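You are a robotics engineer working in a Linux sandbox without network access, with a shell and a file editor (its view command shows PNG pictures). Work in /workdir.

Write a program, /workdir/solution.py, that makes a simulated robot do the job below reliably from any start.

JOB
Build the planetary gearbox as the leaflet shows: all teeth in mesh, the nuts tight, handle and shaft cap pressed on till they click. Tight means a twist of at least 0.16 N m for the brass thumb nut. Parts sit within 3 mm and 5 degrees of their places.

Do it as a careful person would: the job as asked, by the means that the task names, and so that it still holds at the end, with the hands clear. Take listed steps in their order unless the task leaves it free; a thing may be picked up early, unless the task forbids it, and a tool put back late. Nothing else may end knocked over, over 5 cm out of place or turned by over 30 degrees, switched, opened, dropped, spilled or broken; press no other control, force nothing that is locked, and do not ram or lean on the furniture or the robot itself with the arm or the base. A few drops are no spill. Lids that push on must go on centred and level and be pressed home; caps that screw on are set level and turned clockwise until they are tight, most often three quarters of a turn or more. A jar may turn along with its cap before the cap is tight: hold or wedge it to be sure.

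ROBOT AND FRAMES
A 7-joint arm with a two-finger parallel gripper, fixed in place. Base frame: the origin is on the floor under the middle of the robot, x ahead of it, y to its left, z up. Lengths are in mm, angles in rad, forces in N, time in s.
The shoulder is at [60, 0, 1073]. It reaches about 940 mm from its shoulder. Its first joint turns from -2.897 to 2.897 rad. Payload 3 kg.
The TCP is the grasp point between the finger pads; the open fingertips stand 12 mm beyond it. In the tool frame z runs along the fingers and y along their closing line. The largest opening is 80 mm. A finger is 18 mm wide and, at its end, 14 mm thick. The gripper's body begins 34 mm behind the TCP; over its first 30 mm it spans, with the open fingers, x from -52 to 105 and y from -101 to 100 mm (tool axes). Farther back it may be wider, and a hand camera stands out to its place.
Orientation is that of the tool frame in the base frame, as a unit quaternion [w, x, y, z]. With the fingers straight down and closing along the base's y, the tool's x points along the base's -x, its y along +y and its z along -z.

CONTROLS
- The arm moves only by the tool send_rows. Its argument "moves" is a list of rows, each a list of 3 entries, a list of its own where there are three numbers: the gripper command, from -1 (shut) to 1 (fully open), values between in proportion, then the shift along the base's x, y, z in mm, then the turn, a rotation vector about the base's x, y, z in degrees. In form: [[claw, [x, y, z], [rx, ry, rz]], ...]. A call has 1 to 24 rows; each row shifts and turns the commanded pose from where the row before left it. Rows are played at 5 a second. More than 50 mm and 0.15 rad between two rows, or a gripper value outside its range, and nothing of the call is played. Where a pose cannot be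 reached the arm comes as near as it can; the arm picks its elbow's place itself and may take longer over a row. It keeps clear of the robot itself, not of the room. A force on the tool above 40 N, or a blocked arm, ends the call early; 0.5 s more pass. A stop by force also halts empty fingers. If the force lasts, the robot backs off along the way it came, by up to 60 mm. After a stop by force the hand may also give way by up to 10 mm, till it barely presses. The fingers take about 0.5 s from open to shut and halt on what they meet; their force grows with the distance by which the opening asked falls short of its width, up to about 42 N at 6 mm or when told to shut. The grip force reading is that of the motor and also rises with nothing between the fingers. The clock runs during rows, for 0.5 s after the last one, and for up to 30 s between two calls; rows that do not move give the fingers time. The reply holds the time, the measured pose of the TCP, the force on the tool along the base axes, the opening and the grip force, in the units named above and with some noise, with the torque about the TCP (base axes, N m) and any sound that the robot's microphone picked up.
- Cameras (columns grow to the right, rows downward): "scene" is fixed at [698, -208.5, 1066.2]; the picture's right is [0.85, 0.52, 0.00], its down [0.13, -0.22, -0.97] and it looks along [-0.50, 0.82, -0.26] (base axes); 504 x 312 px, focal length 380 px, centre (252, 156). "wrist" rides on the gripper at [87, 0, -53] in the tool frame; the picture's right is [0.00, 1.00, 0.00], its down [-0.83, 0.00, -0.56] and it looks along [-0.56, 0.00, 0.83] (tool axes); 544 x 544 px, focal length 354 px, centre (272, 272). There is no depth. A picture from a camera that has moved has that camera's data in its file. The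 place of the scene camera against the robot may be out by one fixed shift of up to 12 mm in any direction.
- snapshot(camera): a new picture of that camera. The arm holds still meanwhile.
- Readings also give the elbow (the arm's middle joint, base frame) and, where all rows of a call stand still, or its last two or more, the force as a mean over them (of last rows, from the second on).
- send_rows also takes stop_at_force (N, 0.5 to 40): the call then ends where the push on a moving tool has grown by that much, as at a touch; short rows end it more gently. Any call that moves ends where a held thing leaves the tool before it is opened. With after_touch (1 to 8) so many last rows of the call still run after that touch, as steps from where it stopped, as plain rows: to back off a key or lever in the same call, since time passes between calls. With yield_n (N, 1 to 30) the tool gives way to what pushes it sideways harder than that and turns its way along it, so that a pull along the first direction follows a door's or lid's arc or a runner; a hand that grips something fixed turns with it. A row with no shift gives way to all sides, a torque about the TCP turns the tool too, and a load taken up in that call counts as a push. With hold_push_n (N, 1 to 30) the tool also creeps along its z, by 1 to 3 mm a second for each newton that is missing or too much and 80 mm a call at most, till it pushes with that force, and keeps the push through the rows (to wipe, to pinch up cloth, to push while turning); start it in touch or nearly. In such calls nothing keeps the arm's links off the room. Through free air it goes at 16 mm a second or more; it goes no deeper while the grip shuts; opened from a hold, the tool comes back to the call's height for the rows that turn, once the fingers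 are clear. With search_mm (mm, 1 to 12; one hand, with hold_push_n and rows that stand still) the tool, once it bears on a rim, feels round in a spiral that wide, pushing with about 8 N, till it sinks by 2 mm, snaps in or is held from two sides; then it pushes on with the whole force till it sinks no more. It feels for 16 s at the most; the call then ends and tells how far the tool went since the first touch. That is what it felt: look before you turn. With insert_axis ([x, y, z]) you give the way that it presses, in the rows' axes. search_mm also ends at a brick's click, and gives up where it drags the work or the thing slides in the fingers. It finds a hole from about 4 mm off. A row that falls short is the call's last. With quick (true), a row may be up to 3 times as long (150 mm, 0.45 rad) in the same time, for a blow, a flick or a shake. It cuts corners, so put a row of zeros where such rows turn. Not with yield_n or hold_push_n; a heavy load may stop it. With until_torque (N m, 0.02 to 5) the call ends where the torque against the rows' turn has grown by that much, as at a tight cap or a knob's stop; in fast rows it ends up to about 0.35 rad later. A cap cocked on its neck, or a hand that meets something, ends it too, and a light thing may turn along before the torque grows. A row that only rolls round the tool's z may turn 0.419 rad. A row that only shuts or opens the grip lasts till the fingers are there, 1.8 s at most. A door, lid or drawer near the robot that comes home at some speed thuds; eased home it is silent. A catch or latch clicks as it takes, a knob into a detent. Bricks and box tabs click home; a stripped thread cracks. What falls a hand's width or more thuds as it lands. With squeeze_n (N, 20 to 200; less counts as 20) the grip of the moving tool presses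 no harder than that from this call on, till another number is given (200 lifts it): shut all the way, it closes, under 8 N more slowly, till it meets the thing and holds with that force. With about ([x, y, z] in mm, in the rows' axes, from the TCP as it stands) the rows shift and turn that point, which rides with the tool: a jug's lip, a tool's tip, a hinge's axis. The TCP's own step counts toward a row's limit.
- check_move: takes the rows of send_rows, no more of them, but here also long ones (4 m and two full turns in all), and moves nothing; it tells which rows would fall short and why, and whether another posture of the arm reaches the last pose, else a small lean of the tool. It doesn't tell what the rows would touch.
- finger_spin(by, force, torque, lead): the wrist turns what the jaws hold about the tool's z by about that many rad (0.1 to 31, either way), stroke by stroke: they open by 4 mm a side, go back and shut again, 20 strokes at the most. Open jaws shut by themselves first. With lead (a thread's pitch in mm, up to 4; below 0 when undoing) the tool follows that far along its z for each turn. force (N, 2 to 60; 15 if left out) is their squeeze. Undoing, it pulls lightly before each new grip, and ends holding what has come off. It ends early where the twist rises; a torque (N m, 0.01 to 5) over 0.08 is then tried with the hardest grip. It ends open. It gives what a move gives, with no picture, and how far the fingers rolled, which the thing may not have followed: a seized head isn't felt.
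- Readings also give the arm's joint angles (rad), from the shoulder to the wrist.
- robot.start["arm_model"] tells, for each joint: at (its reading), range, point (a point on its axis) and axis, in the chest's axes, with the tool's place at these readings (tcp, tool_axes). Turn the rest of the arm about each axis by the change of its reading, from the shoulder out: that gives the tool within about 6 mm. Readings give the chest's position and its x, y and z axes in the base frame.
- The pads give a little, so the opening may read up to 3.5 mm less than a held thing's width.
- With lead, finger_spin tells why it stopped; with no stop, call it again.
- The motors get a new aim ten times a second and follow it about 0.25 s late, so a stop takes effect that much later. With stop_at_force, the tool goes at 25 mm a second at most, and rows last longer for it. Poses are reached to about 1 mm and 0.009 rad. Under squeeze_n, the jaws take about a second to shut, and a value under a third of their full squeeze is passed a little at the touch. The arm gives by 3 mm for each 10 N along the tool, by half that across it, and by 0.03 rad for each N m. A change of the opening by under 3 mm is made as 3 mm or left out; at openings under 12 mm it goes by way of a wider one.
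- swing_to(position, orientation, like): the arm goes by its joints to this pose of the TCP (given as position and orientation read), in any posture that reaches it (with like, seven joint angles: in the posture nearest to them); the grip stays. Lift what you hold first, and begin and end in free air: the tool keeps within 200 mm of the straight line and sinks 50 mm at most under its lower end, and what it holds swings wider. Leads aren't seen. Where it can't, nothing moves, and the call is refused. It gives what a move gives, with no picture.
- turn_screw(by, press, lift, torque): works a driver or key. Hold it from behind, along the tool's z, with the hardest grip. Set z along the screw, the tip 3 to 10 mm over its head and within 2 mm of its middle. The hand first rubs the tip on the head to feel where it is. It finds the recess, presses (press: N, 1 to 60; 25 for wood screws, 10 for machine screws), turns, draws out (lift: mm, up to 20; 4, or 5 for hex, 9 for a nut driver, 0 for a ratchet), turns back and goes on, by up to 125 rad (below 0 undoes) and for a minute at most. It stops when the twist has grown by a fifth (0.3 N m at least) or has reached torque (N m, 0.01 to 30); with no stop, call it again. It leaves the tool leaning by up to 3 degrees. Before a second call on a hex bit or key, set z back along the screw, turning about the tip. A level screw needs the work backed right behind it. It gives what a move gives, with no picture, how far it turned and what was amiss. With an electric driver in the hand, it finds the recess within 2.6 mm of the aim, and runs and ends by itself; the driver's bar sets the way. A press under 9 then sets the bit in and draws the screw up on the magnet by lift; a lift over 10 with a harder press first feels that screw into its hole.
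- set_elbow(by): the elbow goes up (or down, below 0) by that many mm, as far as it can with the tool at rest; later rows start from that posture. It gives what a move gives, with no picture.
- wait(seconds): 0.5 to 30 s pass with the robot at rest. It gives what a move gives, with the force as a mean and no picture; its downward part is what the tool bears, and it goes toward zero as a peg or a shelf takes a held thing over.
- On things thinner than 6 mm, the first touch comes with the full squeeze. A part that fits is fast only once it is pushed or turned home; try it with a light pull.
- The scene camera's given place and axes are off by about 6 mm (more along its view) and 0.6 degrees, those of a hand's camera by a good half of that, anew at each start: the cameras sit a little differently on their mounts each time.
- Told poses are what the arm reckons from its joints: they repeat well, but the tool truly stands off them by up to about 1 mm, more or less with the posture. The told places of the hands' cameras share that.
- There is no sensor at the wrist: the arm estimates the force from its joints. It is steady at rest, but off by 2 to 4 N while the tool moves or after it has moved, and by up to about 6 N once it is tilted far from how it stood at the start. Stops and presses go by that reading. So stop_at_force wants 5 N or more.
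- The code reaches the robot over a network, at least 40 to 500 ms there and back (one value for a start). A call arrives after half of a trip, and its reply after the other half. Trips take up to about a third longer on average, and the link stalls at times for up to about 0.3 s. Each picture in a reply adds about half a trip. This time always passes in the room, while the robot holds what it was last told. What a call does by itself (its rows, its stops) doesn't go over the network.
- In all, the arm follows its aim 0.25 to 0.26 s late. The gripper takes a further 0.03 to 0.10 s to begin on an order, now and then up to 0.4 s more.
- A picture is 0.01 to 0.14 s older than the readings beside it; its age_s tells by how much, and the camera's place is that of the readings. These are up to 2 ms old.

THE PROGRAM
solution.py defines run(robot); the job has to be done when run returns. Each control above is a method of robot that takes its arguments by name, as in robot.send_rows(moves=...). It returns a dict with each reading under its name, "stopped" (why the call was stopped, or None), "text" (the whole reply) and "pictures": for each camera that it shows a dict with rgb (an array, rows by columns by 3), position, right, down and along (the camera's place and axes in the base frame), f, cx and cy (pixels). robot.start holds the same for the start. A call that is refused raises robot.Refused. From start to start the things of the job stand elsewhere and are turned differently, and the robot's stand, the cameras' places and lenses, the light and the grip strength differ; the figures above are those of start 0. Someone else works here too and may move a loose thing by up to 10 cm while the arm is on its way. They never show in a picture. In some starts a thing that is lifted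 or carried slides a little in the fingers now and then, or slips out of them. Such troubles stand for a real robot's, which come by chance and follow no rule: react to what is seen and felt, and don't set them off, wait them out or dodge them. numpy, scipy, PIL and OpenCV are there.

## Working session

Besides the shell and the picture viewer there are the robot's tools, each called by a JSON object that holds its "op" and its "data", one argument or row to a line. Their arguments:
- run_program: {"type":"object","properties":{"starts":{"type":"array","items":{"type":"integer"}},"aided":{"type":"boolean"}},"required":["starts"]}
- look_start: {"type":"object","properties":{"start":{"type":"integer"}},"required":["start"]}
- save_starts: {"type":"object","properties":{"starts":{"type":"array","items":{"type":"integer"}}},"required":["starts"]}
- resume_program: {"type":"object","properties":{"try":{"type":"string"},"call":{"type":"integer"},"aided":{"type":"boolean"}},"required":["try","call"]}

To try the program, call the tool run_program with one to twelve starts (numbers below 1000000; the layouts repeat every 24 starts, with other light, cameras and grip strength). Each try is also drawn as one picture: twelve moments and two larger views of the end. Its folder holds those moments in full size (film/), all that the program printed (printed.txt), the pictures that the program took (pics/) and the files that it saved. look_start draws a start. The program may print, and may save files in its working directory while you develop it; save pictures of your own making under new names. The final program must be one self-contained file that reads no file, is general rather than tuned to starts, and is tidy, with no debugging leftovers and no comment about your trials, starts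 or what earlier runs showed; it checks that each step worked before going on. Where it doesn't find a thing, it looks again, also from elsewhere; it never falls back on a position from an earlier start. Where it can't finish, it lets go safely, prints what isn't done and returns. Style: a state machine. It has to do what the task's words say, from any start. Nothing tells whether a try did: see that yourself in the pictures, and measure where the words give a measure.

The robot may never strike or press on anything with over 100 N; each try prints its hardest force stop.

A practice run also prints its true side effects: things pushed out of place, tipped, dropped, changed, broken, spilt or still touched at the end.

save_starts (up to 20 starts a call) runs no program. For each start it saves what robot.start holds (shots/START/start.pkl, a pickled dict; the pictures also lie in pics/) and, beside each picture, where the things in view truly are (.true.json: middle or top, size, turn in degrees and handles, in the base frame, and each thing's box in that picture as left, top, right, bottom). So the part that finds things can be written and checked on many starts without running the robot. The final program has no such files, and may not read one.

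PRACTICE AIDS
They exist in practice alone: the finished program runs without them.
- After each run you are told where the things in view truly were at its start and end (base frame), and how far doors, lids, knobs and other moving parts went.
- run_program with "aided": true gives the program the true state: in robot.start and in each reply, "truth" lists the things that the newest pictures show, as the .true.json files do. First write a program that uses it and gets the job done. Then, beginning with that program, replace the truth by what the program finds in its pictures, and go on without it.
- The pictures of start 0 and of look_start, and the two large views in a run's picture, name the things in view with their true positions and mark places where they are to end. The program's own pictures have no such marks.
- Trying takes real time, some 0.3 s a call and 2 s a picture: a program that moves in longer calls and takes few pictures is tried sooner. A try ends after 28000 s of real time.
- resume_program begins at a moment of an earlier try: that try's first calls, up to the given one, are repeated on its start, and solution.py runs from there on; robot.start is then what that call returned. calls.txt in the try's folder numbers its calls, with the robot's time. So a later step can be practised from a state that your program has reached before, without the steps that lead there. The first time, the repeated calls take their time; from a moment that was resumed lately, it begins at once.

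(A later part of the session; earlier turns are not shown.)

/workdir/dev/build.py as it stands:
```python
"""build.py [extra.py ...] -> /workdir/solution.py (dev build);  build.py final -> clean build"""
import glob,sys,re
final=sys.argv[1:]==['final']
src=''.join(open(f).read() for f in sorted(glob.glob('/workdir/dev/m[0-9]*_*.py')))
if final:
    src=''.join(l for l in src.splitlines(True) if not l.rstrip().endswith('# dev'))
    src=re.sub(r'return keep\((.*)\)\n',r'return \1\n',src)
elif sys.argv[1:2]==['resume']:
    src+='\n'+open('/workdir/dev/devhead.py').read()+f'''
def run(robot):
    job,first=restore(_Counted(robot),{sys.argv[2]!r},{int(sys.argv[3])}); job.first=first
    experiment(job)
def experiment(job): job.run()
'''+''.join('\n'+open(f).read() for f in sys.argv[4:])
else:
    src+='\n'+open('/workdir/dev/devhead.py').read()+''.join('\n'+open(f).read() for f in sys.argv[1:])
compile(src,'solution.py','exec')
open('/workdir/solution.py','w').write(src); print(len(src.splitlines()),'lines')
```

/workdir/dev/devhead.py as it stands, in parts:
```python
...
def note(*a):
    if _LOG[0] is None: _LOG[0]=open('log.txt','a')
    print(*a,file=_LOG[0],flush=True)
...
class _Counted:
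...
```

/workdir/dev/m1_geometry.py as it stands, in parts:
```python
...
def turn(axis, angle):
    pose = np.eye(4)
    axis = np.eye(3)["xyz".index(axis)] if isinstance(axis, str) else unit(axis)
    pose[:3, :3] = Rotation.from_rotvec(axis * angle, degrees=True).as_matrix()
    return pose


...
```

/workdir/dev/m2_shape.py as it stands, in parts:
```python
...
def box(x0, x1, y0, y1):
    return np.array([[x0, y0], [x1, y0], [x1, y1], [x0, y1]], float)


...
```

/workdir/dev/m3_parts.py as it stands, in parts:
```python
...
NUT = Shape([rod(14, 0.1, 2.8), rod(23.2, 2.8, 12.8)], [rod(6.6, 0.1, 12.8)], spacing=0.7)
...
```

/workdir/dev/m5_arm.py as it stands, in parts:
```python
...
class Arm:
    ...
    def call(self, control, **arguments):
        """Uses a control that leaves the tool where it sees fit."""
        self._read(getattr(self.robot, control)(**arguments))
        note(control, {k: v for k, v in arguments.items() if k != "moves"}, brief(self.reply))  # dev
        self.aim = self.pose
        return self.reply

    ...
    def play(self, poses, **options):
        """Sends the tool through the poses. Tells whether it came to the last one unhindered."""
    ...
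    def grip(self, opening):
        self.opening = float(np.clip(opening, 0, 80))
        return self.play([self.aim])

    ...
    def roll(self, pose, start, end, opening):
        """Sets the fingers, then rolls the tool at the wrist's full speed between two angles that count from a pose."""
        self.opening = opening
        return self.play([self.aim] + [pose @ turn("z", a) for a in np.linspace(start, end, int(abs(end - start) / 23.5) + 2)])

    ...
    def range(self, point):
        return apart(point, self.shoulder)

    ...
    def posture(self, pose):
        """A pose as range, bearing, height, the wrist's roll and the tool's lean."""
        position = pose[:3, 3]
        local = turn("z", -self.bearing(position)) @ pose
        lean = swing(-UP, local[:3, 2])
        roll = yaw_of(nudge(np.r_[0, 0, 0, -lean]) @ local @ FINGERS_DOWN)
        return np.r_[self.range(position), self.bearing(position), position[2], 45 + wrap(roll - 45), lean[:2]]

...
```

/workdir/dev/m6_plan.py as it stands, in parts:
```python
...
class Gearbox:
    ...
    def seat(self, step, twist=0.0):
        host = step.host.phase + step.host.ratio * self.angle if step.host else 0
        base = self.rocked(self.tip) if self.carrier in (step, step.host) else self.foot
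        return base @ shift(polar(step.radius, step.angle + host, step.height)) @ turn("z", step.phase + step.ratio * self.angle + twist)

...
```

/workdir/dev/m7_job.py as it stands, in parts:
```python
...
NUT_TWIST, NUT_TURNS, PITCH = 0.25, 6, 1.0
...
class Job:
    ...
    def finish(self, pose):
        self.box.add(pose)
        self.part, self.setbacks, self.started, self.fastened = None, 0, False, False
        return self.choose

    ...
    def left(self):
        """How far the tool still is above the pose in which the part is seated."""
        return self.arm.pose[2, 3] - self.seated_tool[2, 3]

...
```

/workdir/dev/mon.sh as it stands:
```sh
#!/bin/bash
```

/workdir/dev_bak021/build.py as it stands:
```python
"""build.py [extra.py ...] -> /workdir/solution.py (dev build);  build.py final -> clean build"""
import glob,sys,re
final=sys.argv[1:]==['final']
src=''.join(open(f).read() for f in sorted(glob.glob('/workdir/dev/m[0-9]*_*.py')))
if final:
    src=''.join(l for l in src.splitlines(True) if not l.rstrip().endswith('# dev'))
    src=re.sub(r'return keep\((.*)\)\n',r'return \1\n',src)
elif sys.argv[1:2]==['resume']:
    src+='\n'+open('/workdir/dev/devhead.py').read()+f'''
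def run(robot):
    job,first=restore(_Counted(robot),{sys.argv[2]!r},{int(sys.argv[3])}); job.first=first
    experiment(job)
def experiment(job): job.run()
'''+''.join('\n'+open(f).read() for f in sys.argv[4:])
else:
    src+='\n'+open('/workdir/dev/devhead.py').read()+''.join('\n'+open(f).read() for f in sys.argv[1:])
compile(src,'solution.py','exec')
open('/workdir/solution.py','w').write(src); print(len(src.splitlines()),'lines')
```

```bash
cd /workdir; grep -n "hardest" runs/022_start0/log.txt | head -2 | cut -c1-400; python dev/lg.py 022_start0 54 73 -v | cut -c1-260; echo; python dev/lg.py 022_start1 53 200 -v | cut -c1-330
```

```text
192:send_rows {'hold_push_n': 8, 'search_mm': 3, 'insert_axis': [-0.0, -0.0, -1.0]} t129.9 p[317.6, 562.2, 780.1] F[-0.2, -1.4, 0.4] T[-0.02, 0.03, -0.02] gap14.6 q7 0.55 mean force: [0.02, -1.46, 1.54] | the tool went since the first touch: [0.0, -0.6, 0.1] | stops so far: 1, the hardest at 53 N | stopped in row 2: the force on the tool passed its limit at 53 N (the readings are from after the st
193:send_rows {'hold_push_n': 4, 'yield_n': 2, 'insert_axis': [-0.0, -0.0, -1.0]} t131.8 p[317.2, 562.9, 780.0] F[0.3, -3.8, 6.5] T[-0.73, -0.55, -0.25] gap14.6 q7 0.55 mean force: [-0.37, -1.59, 3.28] | stops so far: 1, the hardest at 53 N
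===== choose carrier 105.1 call 54
REAL 1798677875.76 26.21
PLAN carrier ((11.7), array([755.51, 76.11, 761.36, -4.63, -0.68, -8.17]))
===== approach carrier 105.1 call 54
{} t109.6 p[240.9, 733.4, 809.0] F[0.1, -1.5, 1.6] gap50.0 q7 0.20 
VIEW 21
RESIGHT [ 0.32 -0.13 0.65 -0.06 0.03 0. ] 0.73 [0.75]
{} t111.4 p[242.4, 732.7, 793.2] F[-0.8, 0.1, 1.0] gap29.1 q7 0.20 
{'stop_at_force': 8} t113.5 p[241.9, 734.3, 767.4] F[0.0, -1.2, 1.6] gap29.1 q7 0.20 
VIEW 22
DOWN [ 0.47 0.16 0.31 -0.06 0.09 0.06] 0.61 [251.55 762.72 747.64]
{'stop_at_force': 8} t115.2 p[241.9, 733.1, 762.1] F[0.7, -0.1, 0.1] gap29.1 q7 0.21 
===== take carrier 115.2 call 60
{} t116.3 p[241.8, 733.1, 762.3] F[-0.7, 0.5, 0.5] gap14.6 q7 0.20 
{} t117.8 p[241.6, 732.8, 775.8] F[-1.5, -0.7, -0.2] gap14.6 q7 0.20 
===== carry carrier 117.8 call 62
{} t120.9 p[317.6, 562.1, 847.3] F[-0.5, -0.9, -0.8] gap14.6 q7 0.53 
===== align carrier 120.9 call 63
VIEW 23
BOX True [-0.02 0.09 -0.05 0. 0. -0.06 0. 0. 0. ] [0.72 0.72] angle 60.0 tip [0. 0. 0.]
HELD [ 0.6 -0.21 -0.4 0.16 -0.14 0.41] 0.63
OFFSET [ 0.17 -0.61 73.29 0.11 -0.13 -0.53] drop 7.00
{} t122.2 p[317.1, 562.2, 845.7] F[0.8, -1.5, 0.3] gap14.6 q7 0.52 
{} t123.1 p[317.3, 562.8, 844.2] F[-1.4, -0.2, 0.0] gap14.6 q7 0.52 
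AIMED [-0.13 0.09 70.19 -0.26 0.09 0.04]
===== lower carrier 123.1 call 66
{'stop_at_force': 8} t125.2 p[317.6, 562.7, 838.6] F[0.5, -1.2, 0.0] gap14.6 q7 0.53 stopped in row 7: the force on the tool changed by as much as was asked; the commanded pose now lies on the row's line, as far along as the tool 
{'hold_push_n': 8, 'search_mm': 3, } t129.9 p[317.6, 562.2, 780.1] F[-0.2, -1.4, 0.4] gap14.6 q7 0.55 | the tool went since the first touch: [0.0, -0.6, 0.1] | stops so far: 1, the hardest at 53 N | stopped in row 2: the force on 
{'hold_push_n': 4, } t131.8 p[317.2, 562.9, 780.0] F[0.3, -3.8, 6.5] gap14.6 q7 0.55 | stops so far: 1, the hardest at 53 N
===== release carrier 131.8 call 69
{} t132.9 p[317.4, 562.8, 780.0] F[-0.1, -1.5, 3.1] gap21.8 q7 0.55 | stops so far: 1, the hardest at 53 N
===== retreat carrier 132.9 call 70
{} t135.1 p[317.8, 562.9, 844.3] F[0.3, -1.5, 0.4] gap21.8 q7 0.53 stops so far: 1, the hardest at 53 N
{} t136.4 p[317.6, 563.2, 845.1] F[0.4, 0.3, -0.8] gap79.6 q7 0.52 | stops so far: 1, the hardest at 53 N
===== check carrier 136.4 call 72
VIEW 24
BOX True [ 0.03 0.03 0.19 0.01 -0. 0.06 0. 0. 0. ] [0.72 0.05] angle 60.0 tip [0. 0. 0.]
ON SEAT [-0.06 -0.19 -0.02 0.42 -0.34 -0.21] 0.81

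===== choose carrier 108.7 call 53
REAL 1798677863.45 22.93
PLAN carrier ((10.7), array([781.97, 71.03, 767.6 , -21.14, 0.03, -0.14]))
===== approach carrier 108.7 call 53
{} t115.1 p[313.5, 740.9, 815.5] F[0.5, -1.6, 2.4] gap49.8 q7 0.23 
VIEW 21
RESIGHT [-0.13 0.09 -0.69 -0.06 -0.06 0.01] 0.74 [0.86]
{} t117.3 p[314.6, 739.6, 799.1] F[0.8, -1.3, 2.1] gap28.6 q7 0.23 
{'stop_at_force': 8} t119.6 p[314.0, 739.6, 771.9] F[0.1, -0.3, 2.7] gap28.6 q7 0.23 
VIEW 22
DOWN [-0.13 0.05 -0.73 0.08 -0.22 0.02] 0.66 [295.43 717.69 753.8 ]
{'stop_at_force': 8} t121.5 p[313.9, 740.1, 766.6] F[-0.1, -0.3, 2.9] gap28.6 q7 0.24 
===== take carrier 121.5 call 59
{} t122.8 p[313.6, 740.2, 766.9] F[-0.5, -0.4, 2.2] gap14.7 q7 0.24 
{} t124.5 p[313.5, 740.1, 781.3] F[-0.5, 0.1, -0.5] gap14.7 q7 0.24 
===== carry carrier 124.5 call 61
{} t127.9 p[433.0, 523.6, 846.7] F[0.6, 0.3, 2.4] gap6.6 q7 -0.06 
DROPPED
===== search carrier 127.9 call 62
SETBACK it cannot be found
{} t130.0 p[415.5, 500.1, 889.8] F[1.0, 1.2, 0.6] gap80.0 q7 0.56 
VIEW 23
{} t134.3 p[409.3, 492.0, 930.2] F[-0.7, 1.4, 1.1] gap80.0 q7 -0.73 
VIEW 24
{} t137.2 p[368.9, 434.6, 890.0] F[-0.6, -0.6, 1.1] gap80.0 q7 -0.17 
VIEW 25
BOX True [-0.14 -0.27 -0.13 0.01 -0. 0.02 0. 0. 0. ] [0.68 0.65] angle 60.0 tip [0. 0. 0.]
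 seen carrier [381. 543.6 783.85] 0.22 (array([378.79, 546.37, 768.29]), 0, np.True_)
DETECT carrier []
{} t141.9 p[433.2, 524.7, 939.4] F[-0.6, -0.3, 1.2] gap80.0 q7 1.11 
VIEW 26
{} t147.9 p[433.4, 524.8, 939.5] F[1.2, 0.7, 1.9] gap80.0 q7 -1.50 
VIEW 27
{} t151.9 p[340.2, 393.9, 959.7] F[-0.2, 1.5, 0.1] gap80.0 q7 -0.06 
VIEW 28
BOX True [ 0.02 0.01 -0.13 0.01 -0. 0.02 0. 0. 0. ] [0.68 0.65] angle 60.0 tip [0. 0. 0.]
 seen carrier [381. 543.6 783.85] 0.18 (array([384.33, 547.33, 767.2 ]), 0, np.True_)
 seen carrier [399. 283.6 759.85] 0.10 (array([389.77, 272.01, 748.52]), 0, np.False_)
DETECT carrier []
{} t156.9 p[553.5, 103.5, 959.2] F[0.7, 1.4, 0.6] gap80.0 q7 -0.14 
VIEW 29
{} t159.9 p[515.8, 216.4, 959.3] F[-1.1, 0.1, -0.2] gap80.0 q7 -0.11 
VIEW 30
{} t162.4 p[445.1, 325.6, 959.1] F[-0.6, -0.5, 0.3] gap80.0 q7 -0.08 
VIEW 31
{} t165.9 p[233.9, 472.7, 959.2] F[1.5, 0.4, 0.7] gap80.0 q7 -0.04 
VIEW 32
{} t168.2 p[117.6, 500.4, 959.2] F[0.3, 0.0, 1.2] gap80.0 q7 -0.02 
VIEW 33
{} t170.6 p[-2.5, 500.2, 959.4] F[1.3, 2.0, -0.4] gap80.0 q7 -0.01 
VIEW 34
{} t173.0 p[7.0, 631.5, 960.0] F[0.2, -0.3, 0.9] gap80.0 q7 -0.05 
VIEW 35
{} t176.0 p[126.8, 631.3, 959.4] F[-0.6, 0.4, 1.0] gap80.0 q7 -0.08 
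VIEW 36
{} t178.4 p[271.8, 598.0, 959.4] F[-1.2, 0.7, 1.2] gap80.0 q7 -0.12 
VIEW 37
{} t181.1 p[423.0, 520.0, 959.0] F[-0.5, 0.8, 0.9] gap80.0 q7 -0.14 
VIEW 38
{} t183.7 p[547.3, 404.5, 959.5] F[-0.7, 1.1, 0.9] gap80.0 q7 -0.18 
VIEW 39
{} t186.1 p[629.1, 278.9, 959.5] F[-0.6, 1.5, 0.1] gap80.0 q7 -0.22 
VIEW 40
BOX True [ 0. 0. -0.14 0.01 -0. 0. 0. 0. 0. ] [0.68 0.65] angle 60.0 tip [0. 0. 0.]
 seen carrier [381.87 544.9 779.85] 0.19 (array([383.98, 547.47, 768.82]), 0, np.True_)
 seen carrier [401.87 284.9 747.85] 0.08 (array([404.15, 283.9 , 740.25]), 67, np.False_)
 seen carrier [459.87 260.9 759.85] 0.10 (array([454.89, 258.56, 766.25]), 72, np.False_)
 seen carrier [-132.13 602.9 779.85] 0.14 (array([-121.6 , 605.26, 770.53]), 49, np.True_)
 seen carrier [-248.13 794.9 759.85] 0.0 False
 seen carrier [-52.13 520.9 779.85] 0.0 False
DETECT carrier []
{} t194.7 p[477.0, -71.6, 959.5] F[0.5, -1.5, 0.2] gap80.0 q7 0.11 
VIEW 41
{} t198.1 p[476.9, 76.1, 959.4] F[0.1, -0.9, 0.4] gap80.0 q7 0.07 
VIEW 42
{} t200.5 p[423.7, 216.9, 959.5] F[0.3, -0.8, 0.8] gap80.0 q7 0.05 
VIEW 43
{} t203.2 p[302.9, 346.9, 959.4] F[-0.5, -1.0, -0.5] gap80.0 q7 0.02 
VIEW 44
{} t205.8 p[137.8, 416.3, 959.3] F[-0.1, 0.7, 1.8] gap80.0 q7 0.01 
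VIEW 45
{} t209.2 p[-10.6, 417.5, 959.2] F[0.0, -0.2, 1.2] gap80.0 q7 -0.00 
VIEW 46
{} t212.7 p[-142.1, 371.7, 959.7] F[-0.2, 0.5, 0.4] gap80.0 q7 0.03 out of reach, approached as far as the arm can: row 5 (row 5: the arm would meet the robot's body; short by 10.0 mm and 0.01 rad)
{} t215.1 p[-142.5, 372.1, 989.8] F[0.5, 0.8, -0.1] gap80.0 q7 0.04 
{} t216.9 p[-152.1, 367.7, 975.8] F[0.4, 1.6, 1.1] gap80.0 q7 0.07 out of reach, approached as far as the arm can: row 2 (row 2: the arm would meet the robot's body; short by 16.0 mm and 0.0 rad)
{} t218.6 p[-152.1, 368.1, 1005.7] F[-0.5, 1.1, 1.8] gap80.0 q7 0.08 
{} t220.1 p[-150.9, 367.9, 971.5] F[0.2, 1.8, 2.1] gap80.0 q7 0.07 out of reach, approached as far as the arm can: row 3 (row 3: the arm would meet the robot's body; short by 12.0 mm and 0.0 rad)
{} t221.7 p[-150.5, 367.5, 1001.3] F[0.0, 1.8, 1.1] gap80.0 q7 0.08 
===== withdraw carrier 221.7 call 116
{} t222.8 p[-150.6, 367.6, 1001.1] F[0.2, 1.9, 1.1] gap80.0 q7 0.08 
===== report carrier 222.8 call 117
```

View /workdir/runs/022_start1/film.png

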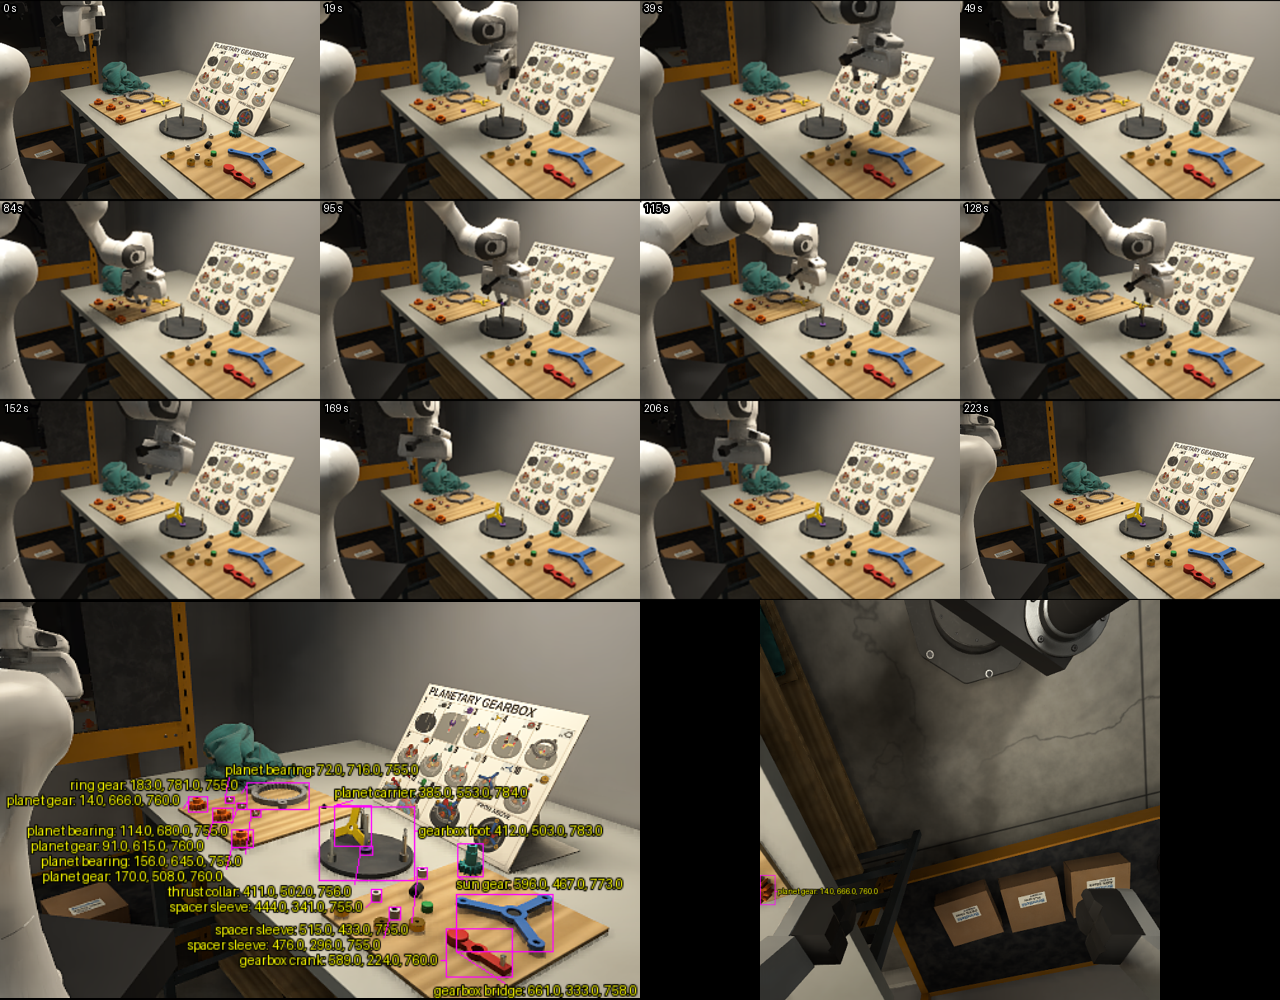

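```bash
cd /workdir; for f in runs/*/log.txt; do grep -B4 -H "^DROPPED" $f | grep -v miss | cut -c1-230 | sed 's/runs\///; s/\/log.txt//; s/T\[[^]]*\]//'; done | head -80
```

```text
008_start3-===== carry collar 73.9
008_start3-send_rows {} t75.9 p[332.4, 597.8, 826.0] F[-1.6, 0.6, 0.2]  gap0.0 q7 0.09 stopped in row 6: the held thing left the tool; the commanded pose is now the measured one
008_start3:DROPPED
--
008_start3-===== carry carrier 136.2
008_start3-send_rows {} t138.3 p[362.7, 690.6, 857.2] F[-0.9, 0.1, 1.1]  gap0.0 q7 -1.35 stopped in row 5: the held thing left the tool; the commanded pose is now the measured one
008_start3:DROPPED
--
008_start3-===== set_down bearing 236.7
008_start3-SETBACK it cannot be held in a way that fits
008_start3-send_rows {} t239.9 p[287.2, 631.8, 813.9] F[-0.9, -0.1, 1.0]  gap0.0 q7 0.20 stopped in row 12: the held thing left the tool; the commanded pose is now the measured one
008_start3:DROPPED
021_start3-send_rows {} t149.7 p[235.7, 700.3, 763.3] F[-0.9, -0.2, -1.1]  gap21.1 q7 0.25 mean force: [-0.92, -0.18, -1.17]
021_start3-send_rows {} t151.0 p[235.1, 700.0, 778.2] F[-1.8, -1.2, 1.1]  gap0.0 q7 0.25 stopped in row 4: the held thing left the tool; the commanded pose is now the measured one
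021_start3:DROPPED
--
021_start3-===== carry bearing 392.5 call 215
021_start3-send_rows {} t393.9 p[538.9, 442.4, 816.7] F[0.0, -0.4, 0.0]  gap0.0 q7 0.23 stopped in row 4: the held thing left the tool; the commanded pose is now the measured one
021_start3:DROPPED
--
021_start3-===== carry bearing 420.8 call 230
021_start3-send_rows {} t421.8 p[545.0, 428.6, 779.1] F[-1.8, 0.3, 1.9]  gap0.0 q7 0.31 stopped in row 1: the held thing left the tool; the commanded pose is now the measured one
021_start3:DROPPED
022_start1-===== carry carrier 124.5 call 61
022_start1-send_rows {} t127.9 p[433.0, 523.6, 846.7] F[0.6, 0.3, 2.4]  gap6.6 q7 -0.06 
022_start1:DROPPED
022_start2-===== carry planet 474.7 call 268
022_start2-send_rows {} t476.7 p[566.7, 455.2, 829.9] F[0.5, 0.3, -1.1]  gap0.0 q7 0.10 stopped in row 6: the held thing left the tool; the commanded pose is now the measured one
022_start2:DROPPED
022_start6-===== carry bearing 150.2 call 80
022_start6-send_rows {} t152.8 p[233.1, 588.8, 819.6] F[-2.3, 1.5, 2.7]  gap0.0 q7 -0.43 stopped in row 8: the held thing left the tool; the commanded pose is now the measured one
022_start6:DROPPED
--
022_start6-===== carry planet 471.5 call 276
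022_start6-send_rows {} t474.0 p[269.8, 520.9, 859.6] F[-2.7, 0.4, 0.0]  gap0.0 q7 0.13 stopped in row 10: the held thing left the tool; the commanded pose is now the measured one
022_start6:DROPPED
--
022_start6-===== carry crank 941.0 call 529
022_start6-send_rows {} t942.6 p[532.0, 224.5, 793.1] F[-2.8, 0.8, 0.9]  gap0.0 q7 0.95 stopped in row 4: the held thing left the tool; the commanded pose is now the measured one
022_start6:DROPPED
```

```bash
cd /workdir; python dev/lg.py 022_start7 222 330 | cut -c1-200 | sed 's/| stops so far.*//; s/stops so far.*//' | grep -v "^{} t.*q7 [-0-9.]* *$"
```

```text
===== choose planet 438.4 call 222
REAL 1798678278.26 50.63
PLAN planet ((0.3), array([672.17, 88.3 , 774.83, 9.37, 0.01, -0.03]))
PLAN planet ((0.3), array([631.73, 82.76, 774.63, 0.7 , 0.12, -0.06]))
PLAN planet ((0.4), array([773.41, 94.9 , 777.15, -6.91, -0.2 , 0.15]))
===== approach planet 438.4 call 222
VIEW 52
RESIGHT [-0.27 -0.52 0.29 -0.01 -0.21 -0.54] 0.51 [0.45]
{'stop_at_force': 8} t446.9 p[140.2, 626.2, 780.2] F[0.4, 0.8, 1.1] gap33.0 q7 0.05 
VIEW 53
DOWN [-0.23 -0.36 -0.12 -0.14 -0.44 -0.77] 0.43 [139.48 626.36 748.01]
{'stop_at_force': 8} t449.0 p[138.9, 626.8, 774.8] F[1.8, -0.6, 1.3] gap33.0 q7 0.06 
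===== take planet 449.0 call 228
===== carry planet 452.0 call 230
===== align planet 455.4 call 231
VIEW 54
BOX True [-0.28 0.2 0.32 0. -0. -0.07 0.28 -0.45 -0.48] [0.6 0. 0.65 0.7 0.65 0.39 0.62] angle 173.9 tip [-0.34 -0.87 0. ]
HELD [ 0.79 0.07 0.08 -0.09 1.14 0.13] 0.43
SLID 0.7 [ 0.52 0.07 0.11 0.12 -0.05 -0.11] 0.42
SLID 8.4 [ 0.86 0.08 0.06 -0.2 1.28 -0.08] 0.42
OFFSET [-1.6 0.29 64.66 -1.71 0.57 0.47] drop 0.0
{'stop_at_force': 10} t460.3 p[394.5, 569.5, 817.4] F[-0.7, -0.2, -0.3] gap18.2 q7 0.15 
===== align planet 460.3 call 234
VIEW 55
BOX True [-0.06 0.12 0.25 0. -0. 0.01 0.17 -0.53 0.13] [0.61 0. 0.48 0.51 0.54 0. 0.5 ] angle 174.1 tip [-0.87 -0.75 0. ]
HELD [ 0.82 0.09 -0.02 -0.12 0.72 0.34] 0.39
SLID 0.7 [ 0.55 0.2 -0.03 -0.56 -0.55 -0.25] 0.38
SLID 8.4 [ 0.67 0.19 -0.08 -0.54 -0.38 -0.22] 0.38
OFFSET [ 0.35 0.05 25.13 -0.05 0.12 0.23] drop 0.0
AIMED [ 0.15 -0.25 23.73 -0.2 0.18 0.23]
===== lower planet 462.8 call 236
{'stop_at_force': 8} t465.3 p[394.6, 568.8, 803.7] F[0.3, -0.1, 0.7] gap18.2 q7 0.15 
{'stop_at_force': 12} t467.1 p[393.7, 568.9, 791.1] F[1.1, 0.0, 2.7] gap18.2 q7 0.15 
===== release planet 467.1 call 238
===== retreat planet 468.4 call 239
===== check planet 472.2 call 241
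VIEW 56
BOX True [ 0.13 -0.01 0.18 0.01 -0.01 0.07 -0.94 0.82 1.08] [0.65 0. 0.65 0. 0.61 0.59 0.59] angle 173.1 tip [-0.05 0.33 0. ]
ON SEAT [ 0.54 0.15 1.3 0.92 0.61 -1.07] 0.58
===== choose planet 472.2 call 242
REAL 1798678315.45 53.33
PLAN planet ((1.2), array([672.17, 88.3 , 774.83, -5.63, 0.01, -0.03]))
PLAN planet ((1.3), array([773.41, 94.9 , 777.15, 8.09, -0.2 , 0.15]))
===== approach planet 472.2 call 242
VIEW 57
RESIGHT [-0.1 -0.34 -0.05 0.1 -0.01 0.21] 0.52 [0.3]
{'stop_at_force': 8} t482.5 p[80.3, 671.3, 780.1] F[0.0, 1.0, -0.4] gap33.0 q7 0.14 
VIEW 58
DOWN [-0.16 0.08 -0.71 0.22 -0.34 0.08] 0.40 [ 79.87 671.97 747.62]
{'stop_at_force': 8} t484.7 p[79.4, 672.1, 773.8] F[0.7, -0.4, 1.4] gap33.0 q7 0.16 
===== take planet 484.7 call 248
===== carry planet 487.6 call 250
===== align planet 491.9 call 251
VIEW 59
BOX True [-0.04 -0.02 -0.1 -0. -0.01 0.13 0.13 1.6 -0.17 -0.15] [0.67 0. 0.53 0. 0.61 0.72 0.41 0.42] angle 173.3 tip [1.55 0.16 0. ]
HELD [ 1.11 0.03 -0.06 -0.05 0.67 -1.04] 0.48
SLID 0.7 [ 0.84 0.04 0. -0.01 -0.18 -1.08] 0.48
SLID 8.4 [ 1.03 0.03 -0.08 -0.04 0.17 -1.08] 0.48
OFFSET [-2.38 -1.18 65.45 0.85 -0.31 1.51] drop 0.0
{'stop_at_force': 10} t497.1 p[455.4, 585.6, 817.0] F[0.9, -1.2, -0.6] gap18.2 q7 0.56 
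===== align planet 497.1 call 254
VIEW 60
BOX True [-0.19 -0.13 -0.01 0.01 -0.01 -0.08 0.03 -0.17 0.15 -0.02] [0.59 0. 0.54 0. 0.49 0.61 0.36 0.36] angle 173.3 tip [1.38 0.31 0. ]
HELD [ 1.22 0.06 -0.12 0.08 0.74 -1.01] 0.41
SLID 0.7 [ 1.27 0.05 -0.14 0.1 0.81 -1.01] 0.41
SLID 8.4 [ 1.41 0.08 -0.21 0.01 0.92 -1.13] 0.41
OFFSET [ 0.43 -0.04 25.19 0.17 0.2 0.21] drop 0.0
AIMED [ 0.33 0.86 19.39 -0.4 0.1 -0.26]
===== lower planet 502.8 call 259
{'stop_at_force': 8} t504.7 p[454.8, 585.3, 803.4] F[0.8, -0.7, -0.9] gap18.2 q7 0.56 
{'stop_at_force': 12} t506.6 p[454.7, 585.5, 791.6] F[0.9, -1.0, 2.2] gap18.2 q7 0.57 
===== release planet 506.6 call 261
===== retreat planet 507.9 call 262
===== check planet 511.6 call 264
VIEW 61
BOX True [ 0.07 0.17 0.03 -0. -0. 0.22 -0.28 0.07 0.08 -0.9 ] [0.66 0. 0.58 0. 0. 0.7 0.45 0.43] angle 173.0 tip [1.45 0.39 0. ]
ON SEAT [ 0.23 -0.34 0.58 1.4 -1.68 -0.4 ] 0.54
===== choose planet 511.6 call 265
REAL 1798678369.29 57.06
PLAN planet ((1.0), array([773.41, 94.9 , 777.15, -6.91, -0.2 , 0.15]))
===== approach planet 511.6 call 265
VIEW 62
RESIGHT [ 0.01 -2.02 -2.11 0.1 0.19 -0.81] 0.23 [0.27]
===== search planet 517.6 call 267
SETBACK it cannot be found
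VIEW 63
VIEW 64
VIEW 65
 seen planet [ -5.92 768.54 759.56] 0.59 (array([ -4.29, 769.55, 746.29]), 16, np.True_)
 seen planet [-93.92 670.54 819.56] 0.0 False
 seen planet [-97.92 620.54 795.56] 0.0 False
DETECT planet [(array([ -4.29, 769.55, 746.29]), 16)]
===== choose planet 528.2 call 273
REAL 1798678381.76 59.60
PLAN planet ((7.2), array([775.52, 95.19, 773.24, 8.45, -10.68, 2.37]))
===== approach planet 528.2 call 273
VIEW 66
RESIGHT [ 0.05 -0.18 0.01 0.48 -0.24 0.03] 0.55 [0.35]
{'stop_at_force': 8} t541.6 p[-10.0, 771.2, 777.6] F[1.3, 1.0, -0.7] gap33.0 q7 0.02 
VIEW 67
DOWN [ 0.07 -0.65 0.21 -1.25 -0.9 -0.31] 0.46 [ -4.22 768.9 746.5 ]
{'stop_at_force': 8} t543.6 p[-10.2, 772.8, 774.1] F[1.4, -0.3, -0.3] gap33.0 q7 0.01 
===== take planet 543.6 call 279
===== carry planet 546.6 call 281
===== align planet 551.4 call 282
VIEW 68
BOX True [ 0.14 -0.16 0.07 0. 0. 0.06 0.02 -0.36 -0.82 0.74 -0.66] [0.58 0. 0.45 0. 0. 0.53 0.4 0.41 0.47] angle 173.0 tip [ 1.09 -0.43 0. ]
HELD [ 0.52 -0.28 -0.11 0.54 1.01 -0.46] 0.47
SLID 0.7 [ 0.63 -0.29 -0.16 0.58 1.24 -0.49] 0.47
SLID 8.4 [ 0.16 -0.36 -3.47 0.36 -9.32 0.03] 0.38
OFFSET [-1.01 -0.68 63.23 -2.32 -1.07 0.63] drop 0.0
{'stop_at_force': 10} t556.4 p[410.8, 628.4, 818.8] F[2.3, -0.1, 0.4] gap18.2 q7 -0.39 
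===== align planet 556.4 call 285
VIEW 69
BOX False [ 0.1 0.12 0.26 -0. -0.02 -0.03 0.18 0.09 -0.26 0.18 2.18] [0.62 0. 0.45 0. 0. 0.43 0.33 0.36 0.37] angle 173.2 tip [ 1.18 -0.69 0. ]
BOX False [ 0.07 0.16 0.25 0. -0.02 -0.07 0.25 -1.85 0.92 0.47 2.24] [0.63 0. 0.44 0. 0. 0.42 0.34 0.37 0.36] angle 173.3 tip [ 1.18 -0.83 0. ]
SETBACK the gearbox cannot be made out
VIEW 70
VIEW 71
BOX True [ 0.22 0.12 0.11 -0. 0. -0.02 0.14 0.5 -0.3 0.17 1.6 ] [0.67 0. 0.47 0. 0. 0.67 0.54 0.54 0.5 ] angle 173.2 tip [ 1.59 -0.72 0. ]
===== carry planet 566.7 call 290
===== align planet 570.0 call 291
VIEW 72
BOX True [-0.14 0.01 0.09 0.01 0.01 -0.06 0.01 -0.41 -0.18 -0. 0.02] [0.63 0. 0.44 0. 0. 0.58 0.39 0.42 0.45] angle 173.2 tip [ 1.18 -0.91 0. ]
HELD [ 0.42 -0.29 -0.09 0.69 0.73 -0.31] 0.48
SLID 0.7 [ 0.57 -0.31 -0.16 0.76 1.01 -0.34] 0.48
SLID 8.4 [ 0.48 -0.32 -0.11 0.81 0.92 -0.27] 0.48
OFFSET [-0.44 -0.6 64.04 -0.06 -0.35 -0.14] drop 0.0
{'stop_at_force': 10} t575.2 p[411.1, 628.5, 819.4] F[0.4, -0.4, 0.0] gap18.2 q7 -0.39 
===== align planet 575.2 call 294
VIEW 73
BOX False [ 0.07 -0.03 0.34 0. -0.02 0.04 -0.02 0.02 0.26 -0.45 -0.51] [0.61 0. 0.5 0. 0. 0.42 0.29 0.35 0.41] angle 173.2 tip [ 1.2 -0.64 0. ]
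BOX False [ 0.07 -0.03 0.33 0. -0.02 0.05 -0.01 -1.77 1.09 -0.34 -0.54] [0.6 0. 0.5 0. 0. 0.42 0.28 0.35 0.41] angle 173.2 tip [ 1.26 -0.66 0. ]
SETBACK the gearbox cannot be made out
VIEW 74
VIEW 75
BOX True [ 0.17 0.15 0.01 -0. 0. -0.07 0.13 0.36 0.38 0.53 0.45] [0.68 0. 0.46 0. 0. 0.68 0.53 0.55 0.48] angle 173.3 tip [ 1.54 -0.53 0. ]
===== carry planet 586.1 call 299
===== align planet 589.4 call 300
VIEW 76
BOX True [-0.13 -0.26 -0.11 0. 0. 0.06 -0.08 -0.04 -0.41 -1.29 -1.34] [0.64 0. 0.45 0. 0. 0.56 0.35 0.42 0.44] angle 173.2 tip [ 1.5 -0.94 0. ]
HELD [ 0.42 -0.24 -0.07 0.38 0.71 -0.67] 0.47
SLID 0.7 [ 0.54 -0.26 -0.13 0.52 0.89 -0.57] 0.47
SLID 8.4 [ 0.46 -0.26 -0.09 0.53 0.8 -0.55] 0.47
OFFSET [-1.31 -0.02 63.36 -0.2 0.03 0.4 ] drop 0.0
{'stop_at_force': 10} t594.4 p[411.1, 628.3, 819.0] F[2.2, 0.3, -0.1] gap18.2 q7 -0.39 
===== align planet 594.4 call 303
VIEW 77
BOX False [ 0.11 -0.02 0.1 0. -0.02 0.04 -0.07 -0.32 0.36 0.33 0.47] [0.6 0. 0.49 0. 0. 0.48 0.31 0.36 0.32] angle 173.1 tip [ 1.18 -0.58 0. ]
BOX False [ 0.1 -0.02 0.08 0. -0.02 0.03 -0.04 -1.79 1.13 0.28 0.43] [0.6 0. 0.49 0. 0. 0.49 0.31 0.36 0.37] angle 173.2 tip [ 1.24 -0.62 0. ]
SETBACK the gearbox cannot be made out
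VIEW 78
VIEW 79
BOX True [ 0.15 0.21 -0.01 -0. 0. 0.02 -0.01 0.07 0.65 1.25 1.03] [0.67 0. 0.46 0. 0. 0.66 0.52 0.53 0.48] angle 173.2 tip [ 1.57 -0.28 0. ]
===== carry planet 604.9 call 308
===== align planet 608.2 call 309
VIEW 80
BOX True [-0.22 -0.1 0.05 0. -0. 0.02 -0.14 -0.56 -0.34 -0.51 -0.47] [0.57 0. 0.52 0. 0. 0.58 0.42 0.44 0.5 ] angle 173.1 tip [ 1.01 -0.62 0. ]
HELD [ 0.43 -0.2 -0.08 0.16 0.82 -1.22] 0.49
SLID 0.7 [ 0.54 -0.21 -0.13 0.22 1. -1.18] 0.49
SLID 8.4 [ 0.47 -0.21 -0.09 0.23 0.94 -1.16] 0.49
OFFSET [-0.77 -0.31 64.2 -0.64 -0.12 0.4 ] drop 0.0
{'stop_at_force': 10} t613.2 p[411.0, 628.0, 819.5] F[0.3, -0.6, -0.8] gap18.2 q7 -0.39 
===== align planet 613.2 call 312
VIEW 81
BOX False [-0.05 -0.39 0.19 0. -0.02 0. 0.1 0.11 0.03 0.04 -0.13] [0.59 0. 0.51 0. 0. 0.43 0.3 0.37 0.39] angle 173.2 tip [ 1.12 -0.59 0. ]
BOX False [-0.04 -0.39 0.19 0. -0.02 0.02 0.07 1.13 -0.52 -0.3 -0.17] [0.58 0. 0.51 0. 0. 0.44 0.31 0.35 0.39] angle 173.1 tip [ 1.13 -0.52 0. ]
SETBACK the gearbox cannot be made out
VIEW 82
VIEW 83
BOX True [ 0.21 0.16 -0.01 -0. 0.01 -0.02 0.29 0.56 -0.16 0.43 0.94] [0.69 0. 0.46 0. 0. 0.68 0.54 0.53 0.47] angle 173.4 tip [ 1.58 -0.78 0. ]
===== carry planet 624.0 call 317
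===== align planet 627.3 call 318
VIEW 84
BOX True [-0.23 -0.36 0.09 0.01 0. 0.05 -0.23 -0.37 0.05 -0.27 -1.68] [0.61 0. 0.44 0. 0. 0.57 0.4 0.39 0.47] angle 173.1 tip [ 1.21 -0.73 0. ]
HELD [ 0.39 -0.21 -0.06 0.36 0.84 -1.05] 0.47
SLID 0.7 [ 0.51 -0.23 -0.11 0.45 0.99 -0.97] 0.47
SLID 8.4 [ 0.38 -0.22 -0.04 0.48 0.91 -0.93] 0.47
OFFSET [-0.07 -0.58 62.72 -0.57 -0.12 -0.48] drop 0.0
{'stop_at_force': 10} t632.4 p[410.5, 627.9, 818.9] F[1.4, 1.5, -0.7] gap18.2 q7 -0.39 
===== align planet 632.4 call 321
VIEW 85
BOX False [-0.14 0.12 0.24 0. -0.02 -0.05 0.05 -0.14 0.23 -0.03 0.71] [0.58 0. 0.44 0. 0. 0.47 0.31 0.34 0.34] angle 173.2 tip [ 1.07 -0.5 0. ]
BOX False [-0.12 0.11 0.24 -0. -0.02 -0.02 0.08 -1.8 1.11 -0.19 0.61] [0.58 0. 0.43 0. 0. 0.47 0.3 0.32 0.4 ] angle 173.2 tip [ 1.23 -0.64 0. ]
SETBACK the gearbox cannot be made out
VIEW 86
VIEW 87
BOX True [ 0.36 0.18 0.05 -0. 0. -0.1 0.27 0.37 0.08 0.05 1.59] [0.68 0. 0.49 0. 0. 0.67 0.54 0.53 0.47] angle 173.4 tip [ 1.58 -0.65 0. ]
===== carry planet 643.2 call 326
===== align planet 646.4 call 327
VIEW 88
BOX True [-0.4 0.06 -0.01 0.01 0.01 0.05 -0.23 -0.18 -0.28 -0.43 -1.4 ] [0.64 0. 0.45 0. 0. 0.56 0.42 0.44 0.47] angle 173.2 tip [ 1.4 -0.92 0. ]
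HELD [ 0.29 -0.2 -0.01 0.35 0.6 -1.1 ] 0.48
SLID 0.7 [ 0.41 -0.22 -0.07 0.43 0.8 -1.07] 0.48
SLID 8.4 [ 0.3 -0.21 -0.01 0.43 0.7 -1.05] 0.48
OFFSET [-0.5 -0.64 63.4 -0.32 -0.46 -0.15] drop 0.0
{'stop_at_force': 10} t651.5 p[411.1, 629.1, 820.0] F[0.5, -0.8, -0.3] gap18.2 q7 -0.39 
```

```bash
cd /workdir; cat > dev/x8.py <<'EOF'
import time as _time
def nuts(job,tag):
    r=job.robot.snapshot(camera="scene")
    p=job.arm.pose[:3,3]
    for t in r.get("truth") or []:
        if 'nut' in str(t) : 
            m=t.get('middle') or t.get('top')
            if m is None or np.hypot(m[0]-p[0],m[1]-p[1])<20: note("TRUTH",tag,t)
def twist(job,tag,n=3):
    T=[job.robot.wait(seconds=0.5)["ft_torque"][2] for _ in range(n)]
    note("TWIST",tag,round(float(np.mean(T)),3),T,"q7",job.arm.reply["joint angles"][6],"gap",job.arm.gap,job.arm.reply["gripper_force"])
class Trial(Job):
    def detect(self,kind,*a,**k):
        return Job.detect(self,kind,*a,**k)
    def choose(self):
        note("REAL",_time.time(),_time.process_time())
        b=self.box
        b.steps=[s for s in b.steps if s.kind.shape is NUT]
        if b.done==len(b.steps): return self.withdraw
        return Job.choose(self)
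    def check(self):
        return self.finish(self.box.seat(self.box.step))
    def spin(self):
        nuts(self,"before spin")
        return Job.spin(self)
    def tighten(self):
        arm=self.arm
        note("REAL",_time.time()); nuts(self,"after spin")
        for _ in range(4):
            reply = arm.call("finger_spin", by=25, force=15, torque=(0.25,0.4,0.25)[self.box.done], lead=PITCH)
            nuts(self,"after finger_spin")
            if reply["stopped"] or self.left() < -5: break
        arm.opening=arm.gap
        note("REAL",_time.time())
        r=arm.posture(arm.pose)[3]
        if r<20: arm.roll(arm.aim,0,r-20,arm.opening)
        twist(self,"open"); arm.grip(0); twist(self,"shut"); nuts(self,"shut")
        for a in (1,1,2,2,4,5,10,15,20,30):
            arm.play([arm.aim@turn("z",a*k/4) for k in (1,2,3,4)]); twist(self,"by %d"%a); nuts(self,"by %d"%a)
        arm.grip(self.width+10); twist(self,"open"); nuts(self,"open")
        return self.retreat
def run(robot):
    Trial(_Counted(robot)).run()
EOF
python dev/build.py dev/x8.py; (setsid nohup bash dev/mon.sh >/dev/null 2>&1 &)
```

```text
2296 lines
```

{"op": "run_program", "data": {
  "starts": [2,6,7],
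  "aided": true
}}

```text
start 2: the program ran to its end; ended at 766 s after 264 calls; force stops 0; side effects: none; picture: runs/023_start2/film.png
truly, at the start (base frame, mm): gearbox foot middle [656.0, 245.0, 783.0], turned -97.0 degrees; thrust collar middle [607.0, 454.0, 752.0], turned -3.0 degrees; planet carrier middle [725.0, 431.0, 760.0], turned 1.0 degrees; ring gear middle [679.0, 561.0, 755.0], turned -91.0 degrees; planet gear middle [493.0, 604.0, 760.0], turned -91.0 degrees; planet bearing middle [557.0, 552.0, 755.0], turned -91.0 degrees; planet gear middle [491.0, 529.0, 760.0], turned -91.0 degrees; planet bearing middle [555.0, 497.0, 755.0], turned -91.0 degrees; planet gear middle [486.0, 437.0, 760.0], turned -37.0 degrees; sun gear middle [709.0, 51.0, 773.0], turned 83.0 degrees; gearbox bridge middle [708.0, -78.0, 758.0], turned -90.0 degrees; spacer sleeve middle [544.0, -148.0, 755.0], turned 116.0 degrees; spacer sleeve middle [600.0, -147.0, 755.0], turned 27.0 degrees; spacer sleeve middle [642.0, 72.0, 755.0], turned 43.0 degrees; gearbox crank middle [575.0, -73.0, 760.0], turned -66.0 degrees; brass thumb nut middle [492.0, 14.0, 754.0], turned -105.0 degrees
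truly, at the end (base frame, mm): gearbox foot middle [655.0, 244.0, 783.0], turned -98.0 degrees; thrust collar middle [607.0, 454.0, 752.0], turned -3.0 degrees; planet carrier middle [725.0, 431.0, 760.0], turned 1.0 degrees; ring gear middle [679.0, 561.0, 755.0], turned -91.0 degrees; planet gear middle [493.0, 604.0, 760.0], turned -91.0 degrees; planet bearing middle [557.0, 552.0, 755.0], turned -91.0 degrees; planet gear middle [491.0, 529.0, 760.0], turned -91.0 degrees; planet bearing middle [555.0, 497.0, 755.0], turned -91.0 degrees; planet gear middle [486.0, 437.0, 760.0], turned -37.0 degrees; sun gear middle [709.0, 51.0, 773.0], turned 83.0 degrees; gearbox bridge middle [708.0, -78.0, 758.0], turned -90.0 degrees; spacer sleeve middle [544.0, -148.0, 755.0], turned 116.0 degrees; spacer sleeve middle [600.0, -147.0, 755.0], turned 27.0 degrees; spacer sleeve middle [642.0, 72.0, 755.0], turned 43.0 degrees; gearbox crank middle [575.0, -73.0, 760.0], turned -66.0 degrees; brass thumb nut middle [626.0, 312.0, 808.0], turned -6.0 degrees
Stopped: the hand cannot get at the nut
Not fitted: nut.

start 6: the program ran to its end; ended at 683 s after 346 calls; force stops 0; side effects: none; picture: runs/023_start6/film.png
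truly, at the start (base frame, mm): gearbox foot middle [366.0, 479.0, 783.0], turned -45.0 degrees; thrust collar middle [194.0, 537.0, 752.0], turned -116.0 degrees; planet carrier middle [243.0, 617.0, 760.0], turned 161.0 degrees; ring gear middle [142.0, 763.0, 755.0], turned 37.0 degrees; planet bearing middle [52.0, 674.0, 755.0], turned -45.0 degrees; planet gear middle [-11.0, 715.0, 752.0], turned 173.0 degrees; planet bearing middle [91.0, 635.0, 755.0], turned -45.0 degrees; planet gear middle [1.0, 585.0, 760.0], turned 119.0 degrees; planet bearing middle [129.0, 596.0, 755.0], turned -45.0 degrees; planet gear middle [102.0, 498.0, 760.0], turned 141.0 degrees; sun gear middle [526.0, 385.0, 773.0], turned 24.0 degrees; gearbox bridge middle [616.0, 291.0, 758.0], turned -45.0 degrees; spacer sleeve middle [420.0, 273.0, 755.0], turned -29.0 degrees; spacer sleeve middle [447.0, 355.0, 755.0], turned 116.0 degrees; spacer sleeve middle [434.0, 313.0, 755.0], turned 120.0 degrees; gearbox crank middle [544.0, 181.0, 760.0], turned -45.0 degrees
truly, at the end (base frame, mm): gearbox foot middle [365.0, 479.0, 783.0], turned -45.0 degrees; thrust collar middle [194.0, 537.0, 752.0], turned -116.0 degrees; planet carrier middle [243.0, 617.0, 760.0], turned 161.0 degrees; ring gear middle [142.0, 763.0, 755.0], turned 37.0 degrees; planet bearing middle [52.0, 674.0, 755.0], turned -45.0 degrees; planet gear middle [-11.0, 715.0, 752.0], turned 173.0 degrees; planet bearing middle [91.0, 635.0, 755.0], turned -45.0 degrees; planet gear middle [1.0, 585.0, 760.0], turned 119.0 degrees; planet bearing middle [129.0, 596.0, 755.0], turned -45.0 degrees; planet gear middle [102.0, 498.0, 760.0], turned 141.0 degrees; sun gear middle [526.0, 385.0, 773.0],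 turned 24.0 degrees; gearbox bridge middle [616.0, 291.0, 758.0], turned -45.0 degrees; spacer sleeve middle [420.0, 273.0, 755.0], turned -29.0 degrees; spacer sleeve middle [447.0, 355.0, 755.0], turned 116.0 degrees; spacer sleeve middle [434.0, 313.0, 755.0], turned 120.0 degrees; gearbox crank middle [544.0, 181.0, 760.0], turned -45.0 degrees
All parts of the gearbox are fitted.

start 7: the program ran to its end; ended at 987 s after 351 calls; force stops 0; side effects: none; picture: runs/023_start7/film.png
truly, at the start (base frame, mm): gearbox foot middle [418.0, 595.0, 783.0], turned -39.0 degrees; thrust collar middle [225.0, 663.0, 752.0], turned -176.0 degrees; planet carrier middle [281.0, 753.0, 760.0], turned -69.0 degrees; ring gear middle [162.0, 842.0, 755.0], turned -37.0 degrees; planet gear middle [-8.0, 771.0, 757.0], turned 72.0 degrees; planet gear middle [79.0, 671.0, 760.0], turned -37.0 degrees; planet bearing middle [142.0, 705.0, 755.0], turned -37.0 degrees; planet gear middle [139.0, 626.0, 760.0], turned -37.0 degrees; sun gear middle [576.0, 547.0, 773.0], turned -177.0 degrees; gearbox bridge middle [652.0, 397.0, 758.0], turned -45.0 degrees; spacer sleeve middle [411.0, 357.0, 755.0], turned -53.0 degrees; spacer sleeve middle [488.0, 464.0, 755.0], turned 118.0 degrees; spacer sleeve middle [520.0, 354.0, 755.0], turned -45.0 degrees; gearbox crank middle [596.0, 307.0, 760.0], turned 140.0 degrees; brass thumb nut middle [495.0, 410.0, 754.0], turned -139.0 degrees; brass thumb nut middle [535.0, 433.0, 754.0], turned -77.0 degrees
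truly, at the end (base frame, mm): gearbox foot middle [419.0, 593.0, 783.0], turned -39.0 degrees; thrust collar middle [225.0, 663.0, 752.0], turned -176.0 degrees; planet carrier middle [281.0, 753.0, 760.0], turned -69.0 degrees; ring gear middle [162.0, 842.0, 755.0], turned -37.0 degrees; planet gear middle [-8.0, 771.0, 757.0], turned 72.0 degrees; planet gear middle [79.0, 671.0, 760.0], turned -37.0 degrees; planet gear middle [139.0, 626.0, 760.0], turned -37.0 degrees; sun gear middle [576.0, 547.0, 773.0], turned -177.0 degrees; gearbox bridge middle [652.0, 397.0, 758.0], turned -45.0 degrees; spacer sleeve middle [411.0, 357.0, 755.0], turned -53.0 degrees; spacer sleeve middle [488.0, 464.0, 755.0], turned 118.0 degrees; spacer sleeve middle [520.0, 354.0, 755.0], turned -45.0 degrees; gearbox crank middle [596.0, 307.0, 760.0], turned 140.0 degrees; brass thumb nut middle [346.0, 604.0, 808.0], turned -51.0 degrees; brass thumb nut middle [445.0, 524.0, 808.0], turned 52.0 degrees; brass thumb nut middle [465.0, 651.0, 808.0], turned -32.0 degrees
All parts of the gearbox are fitted.
```

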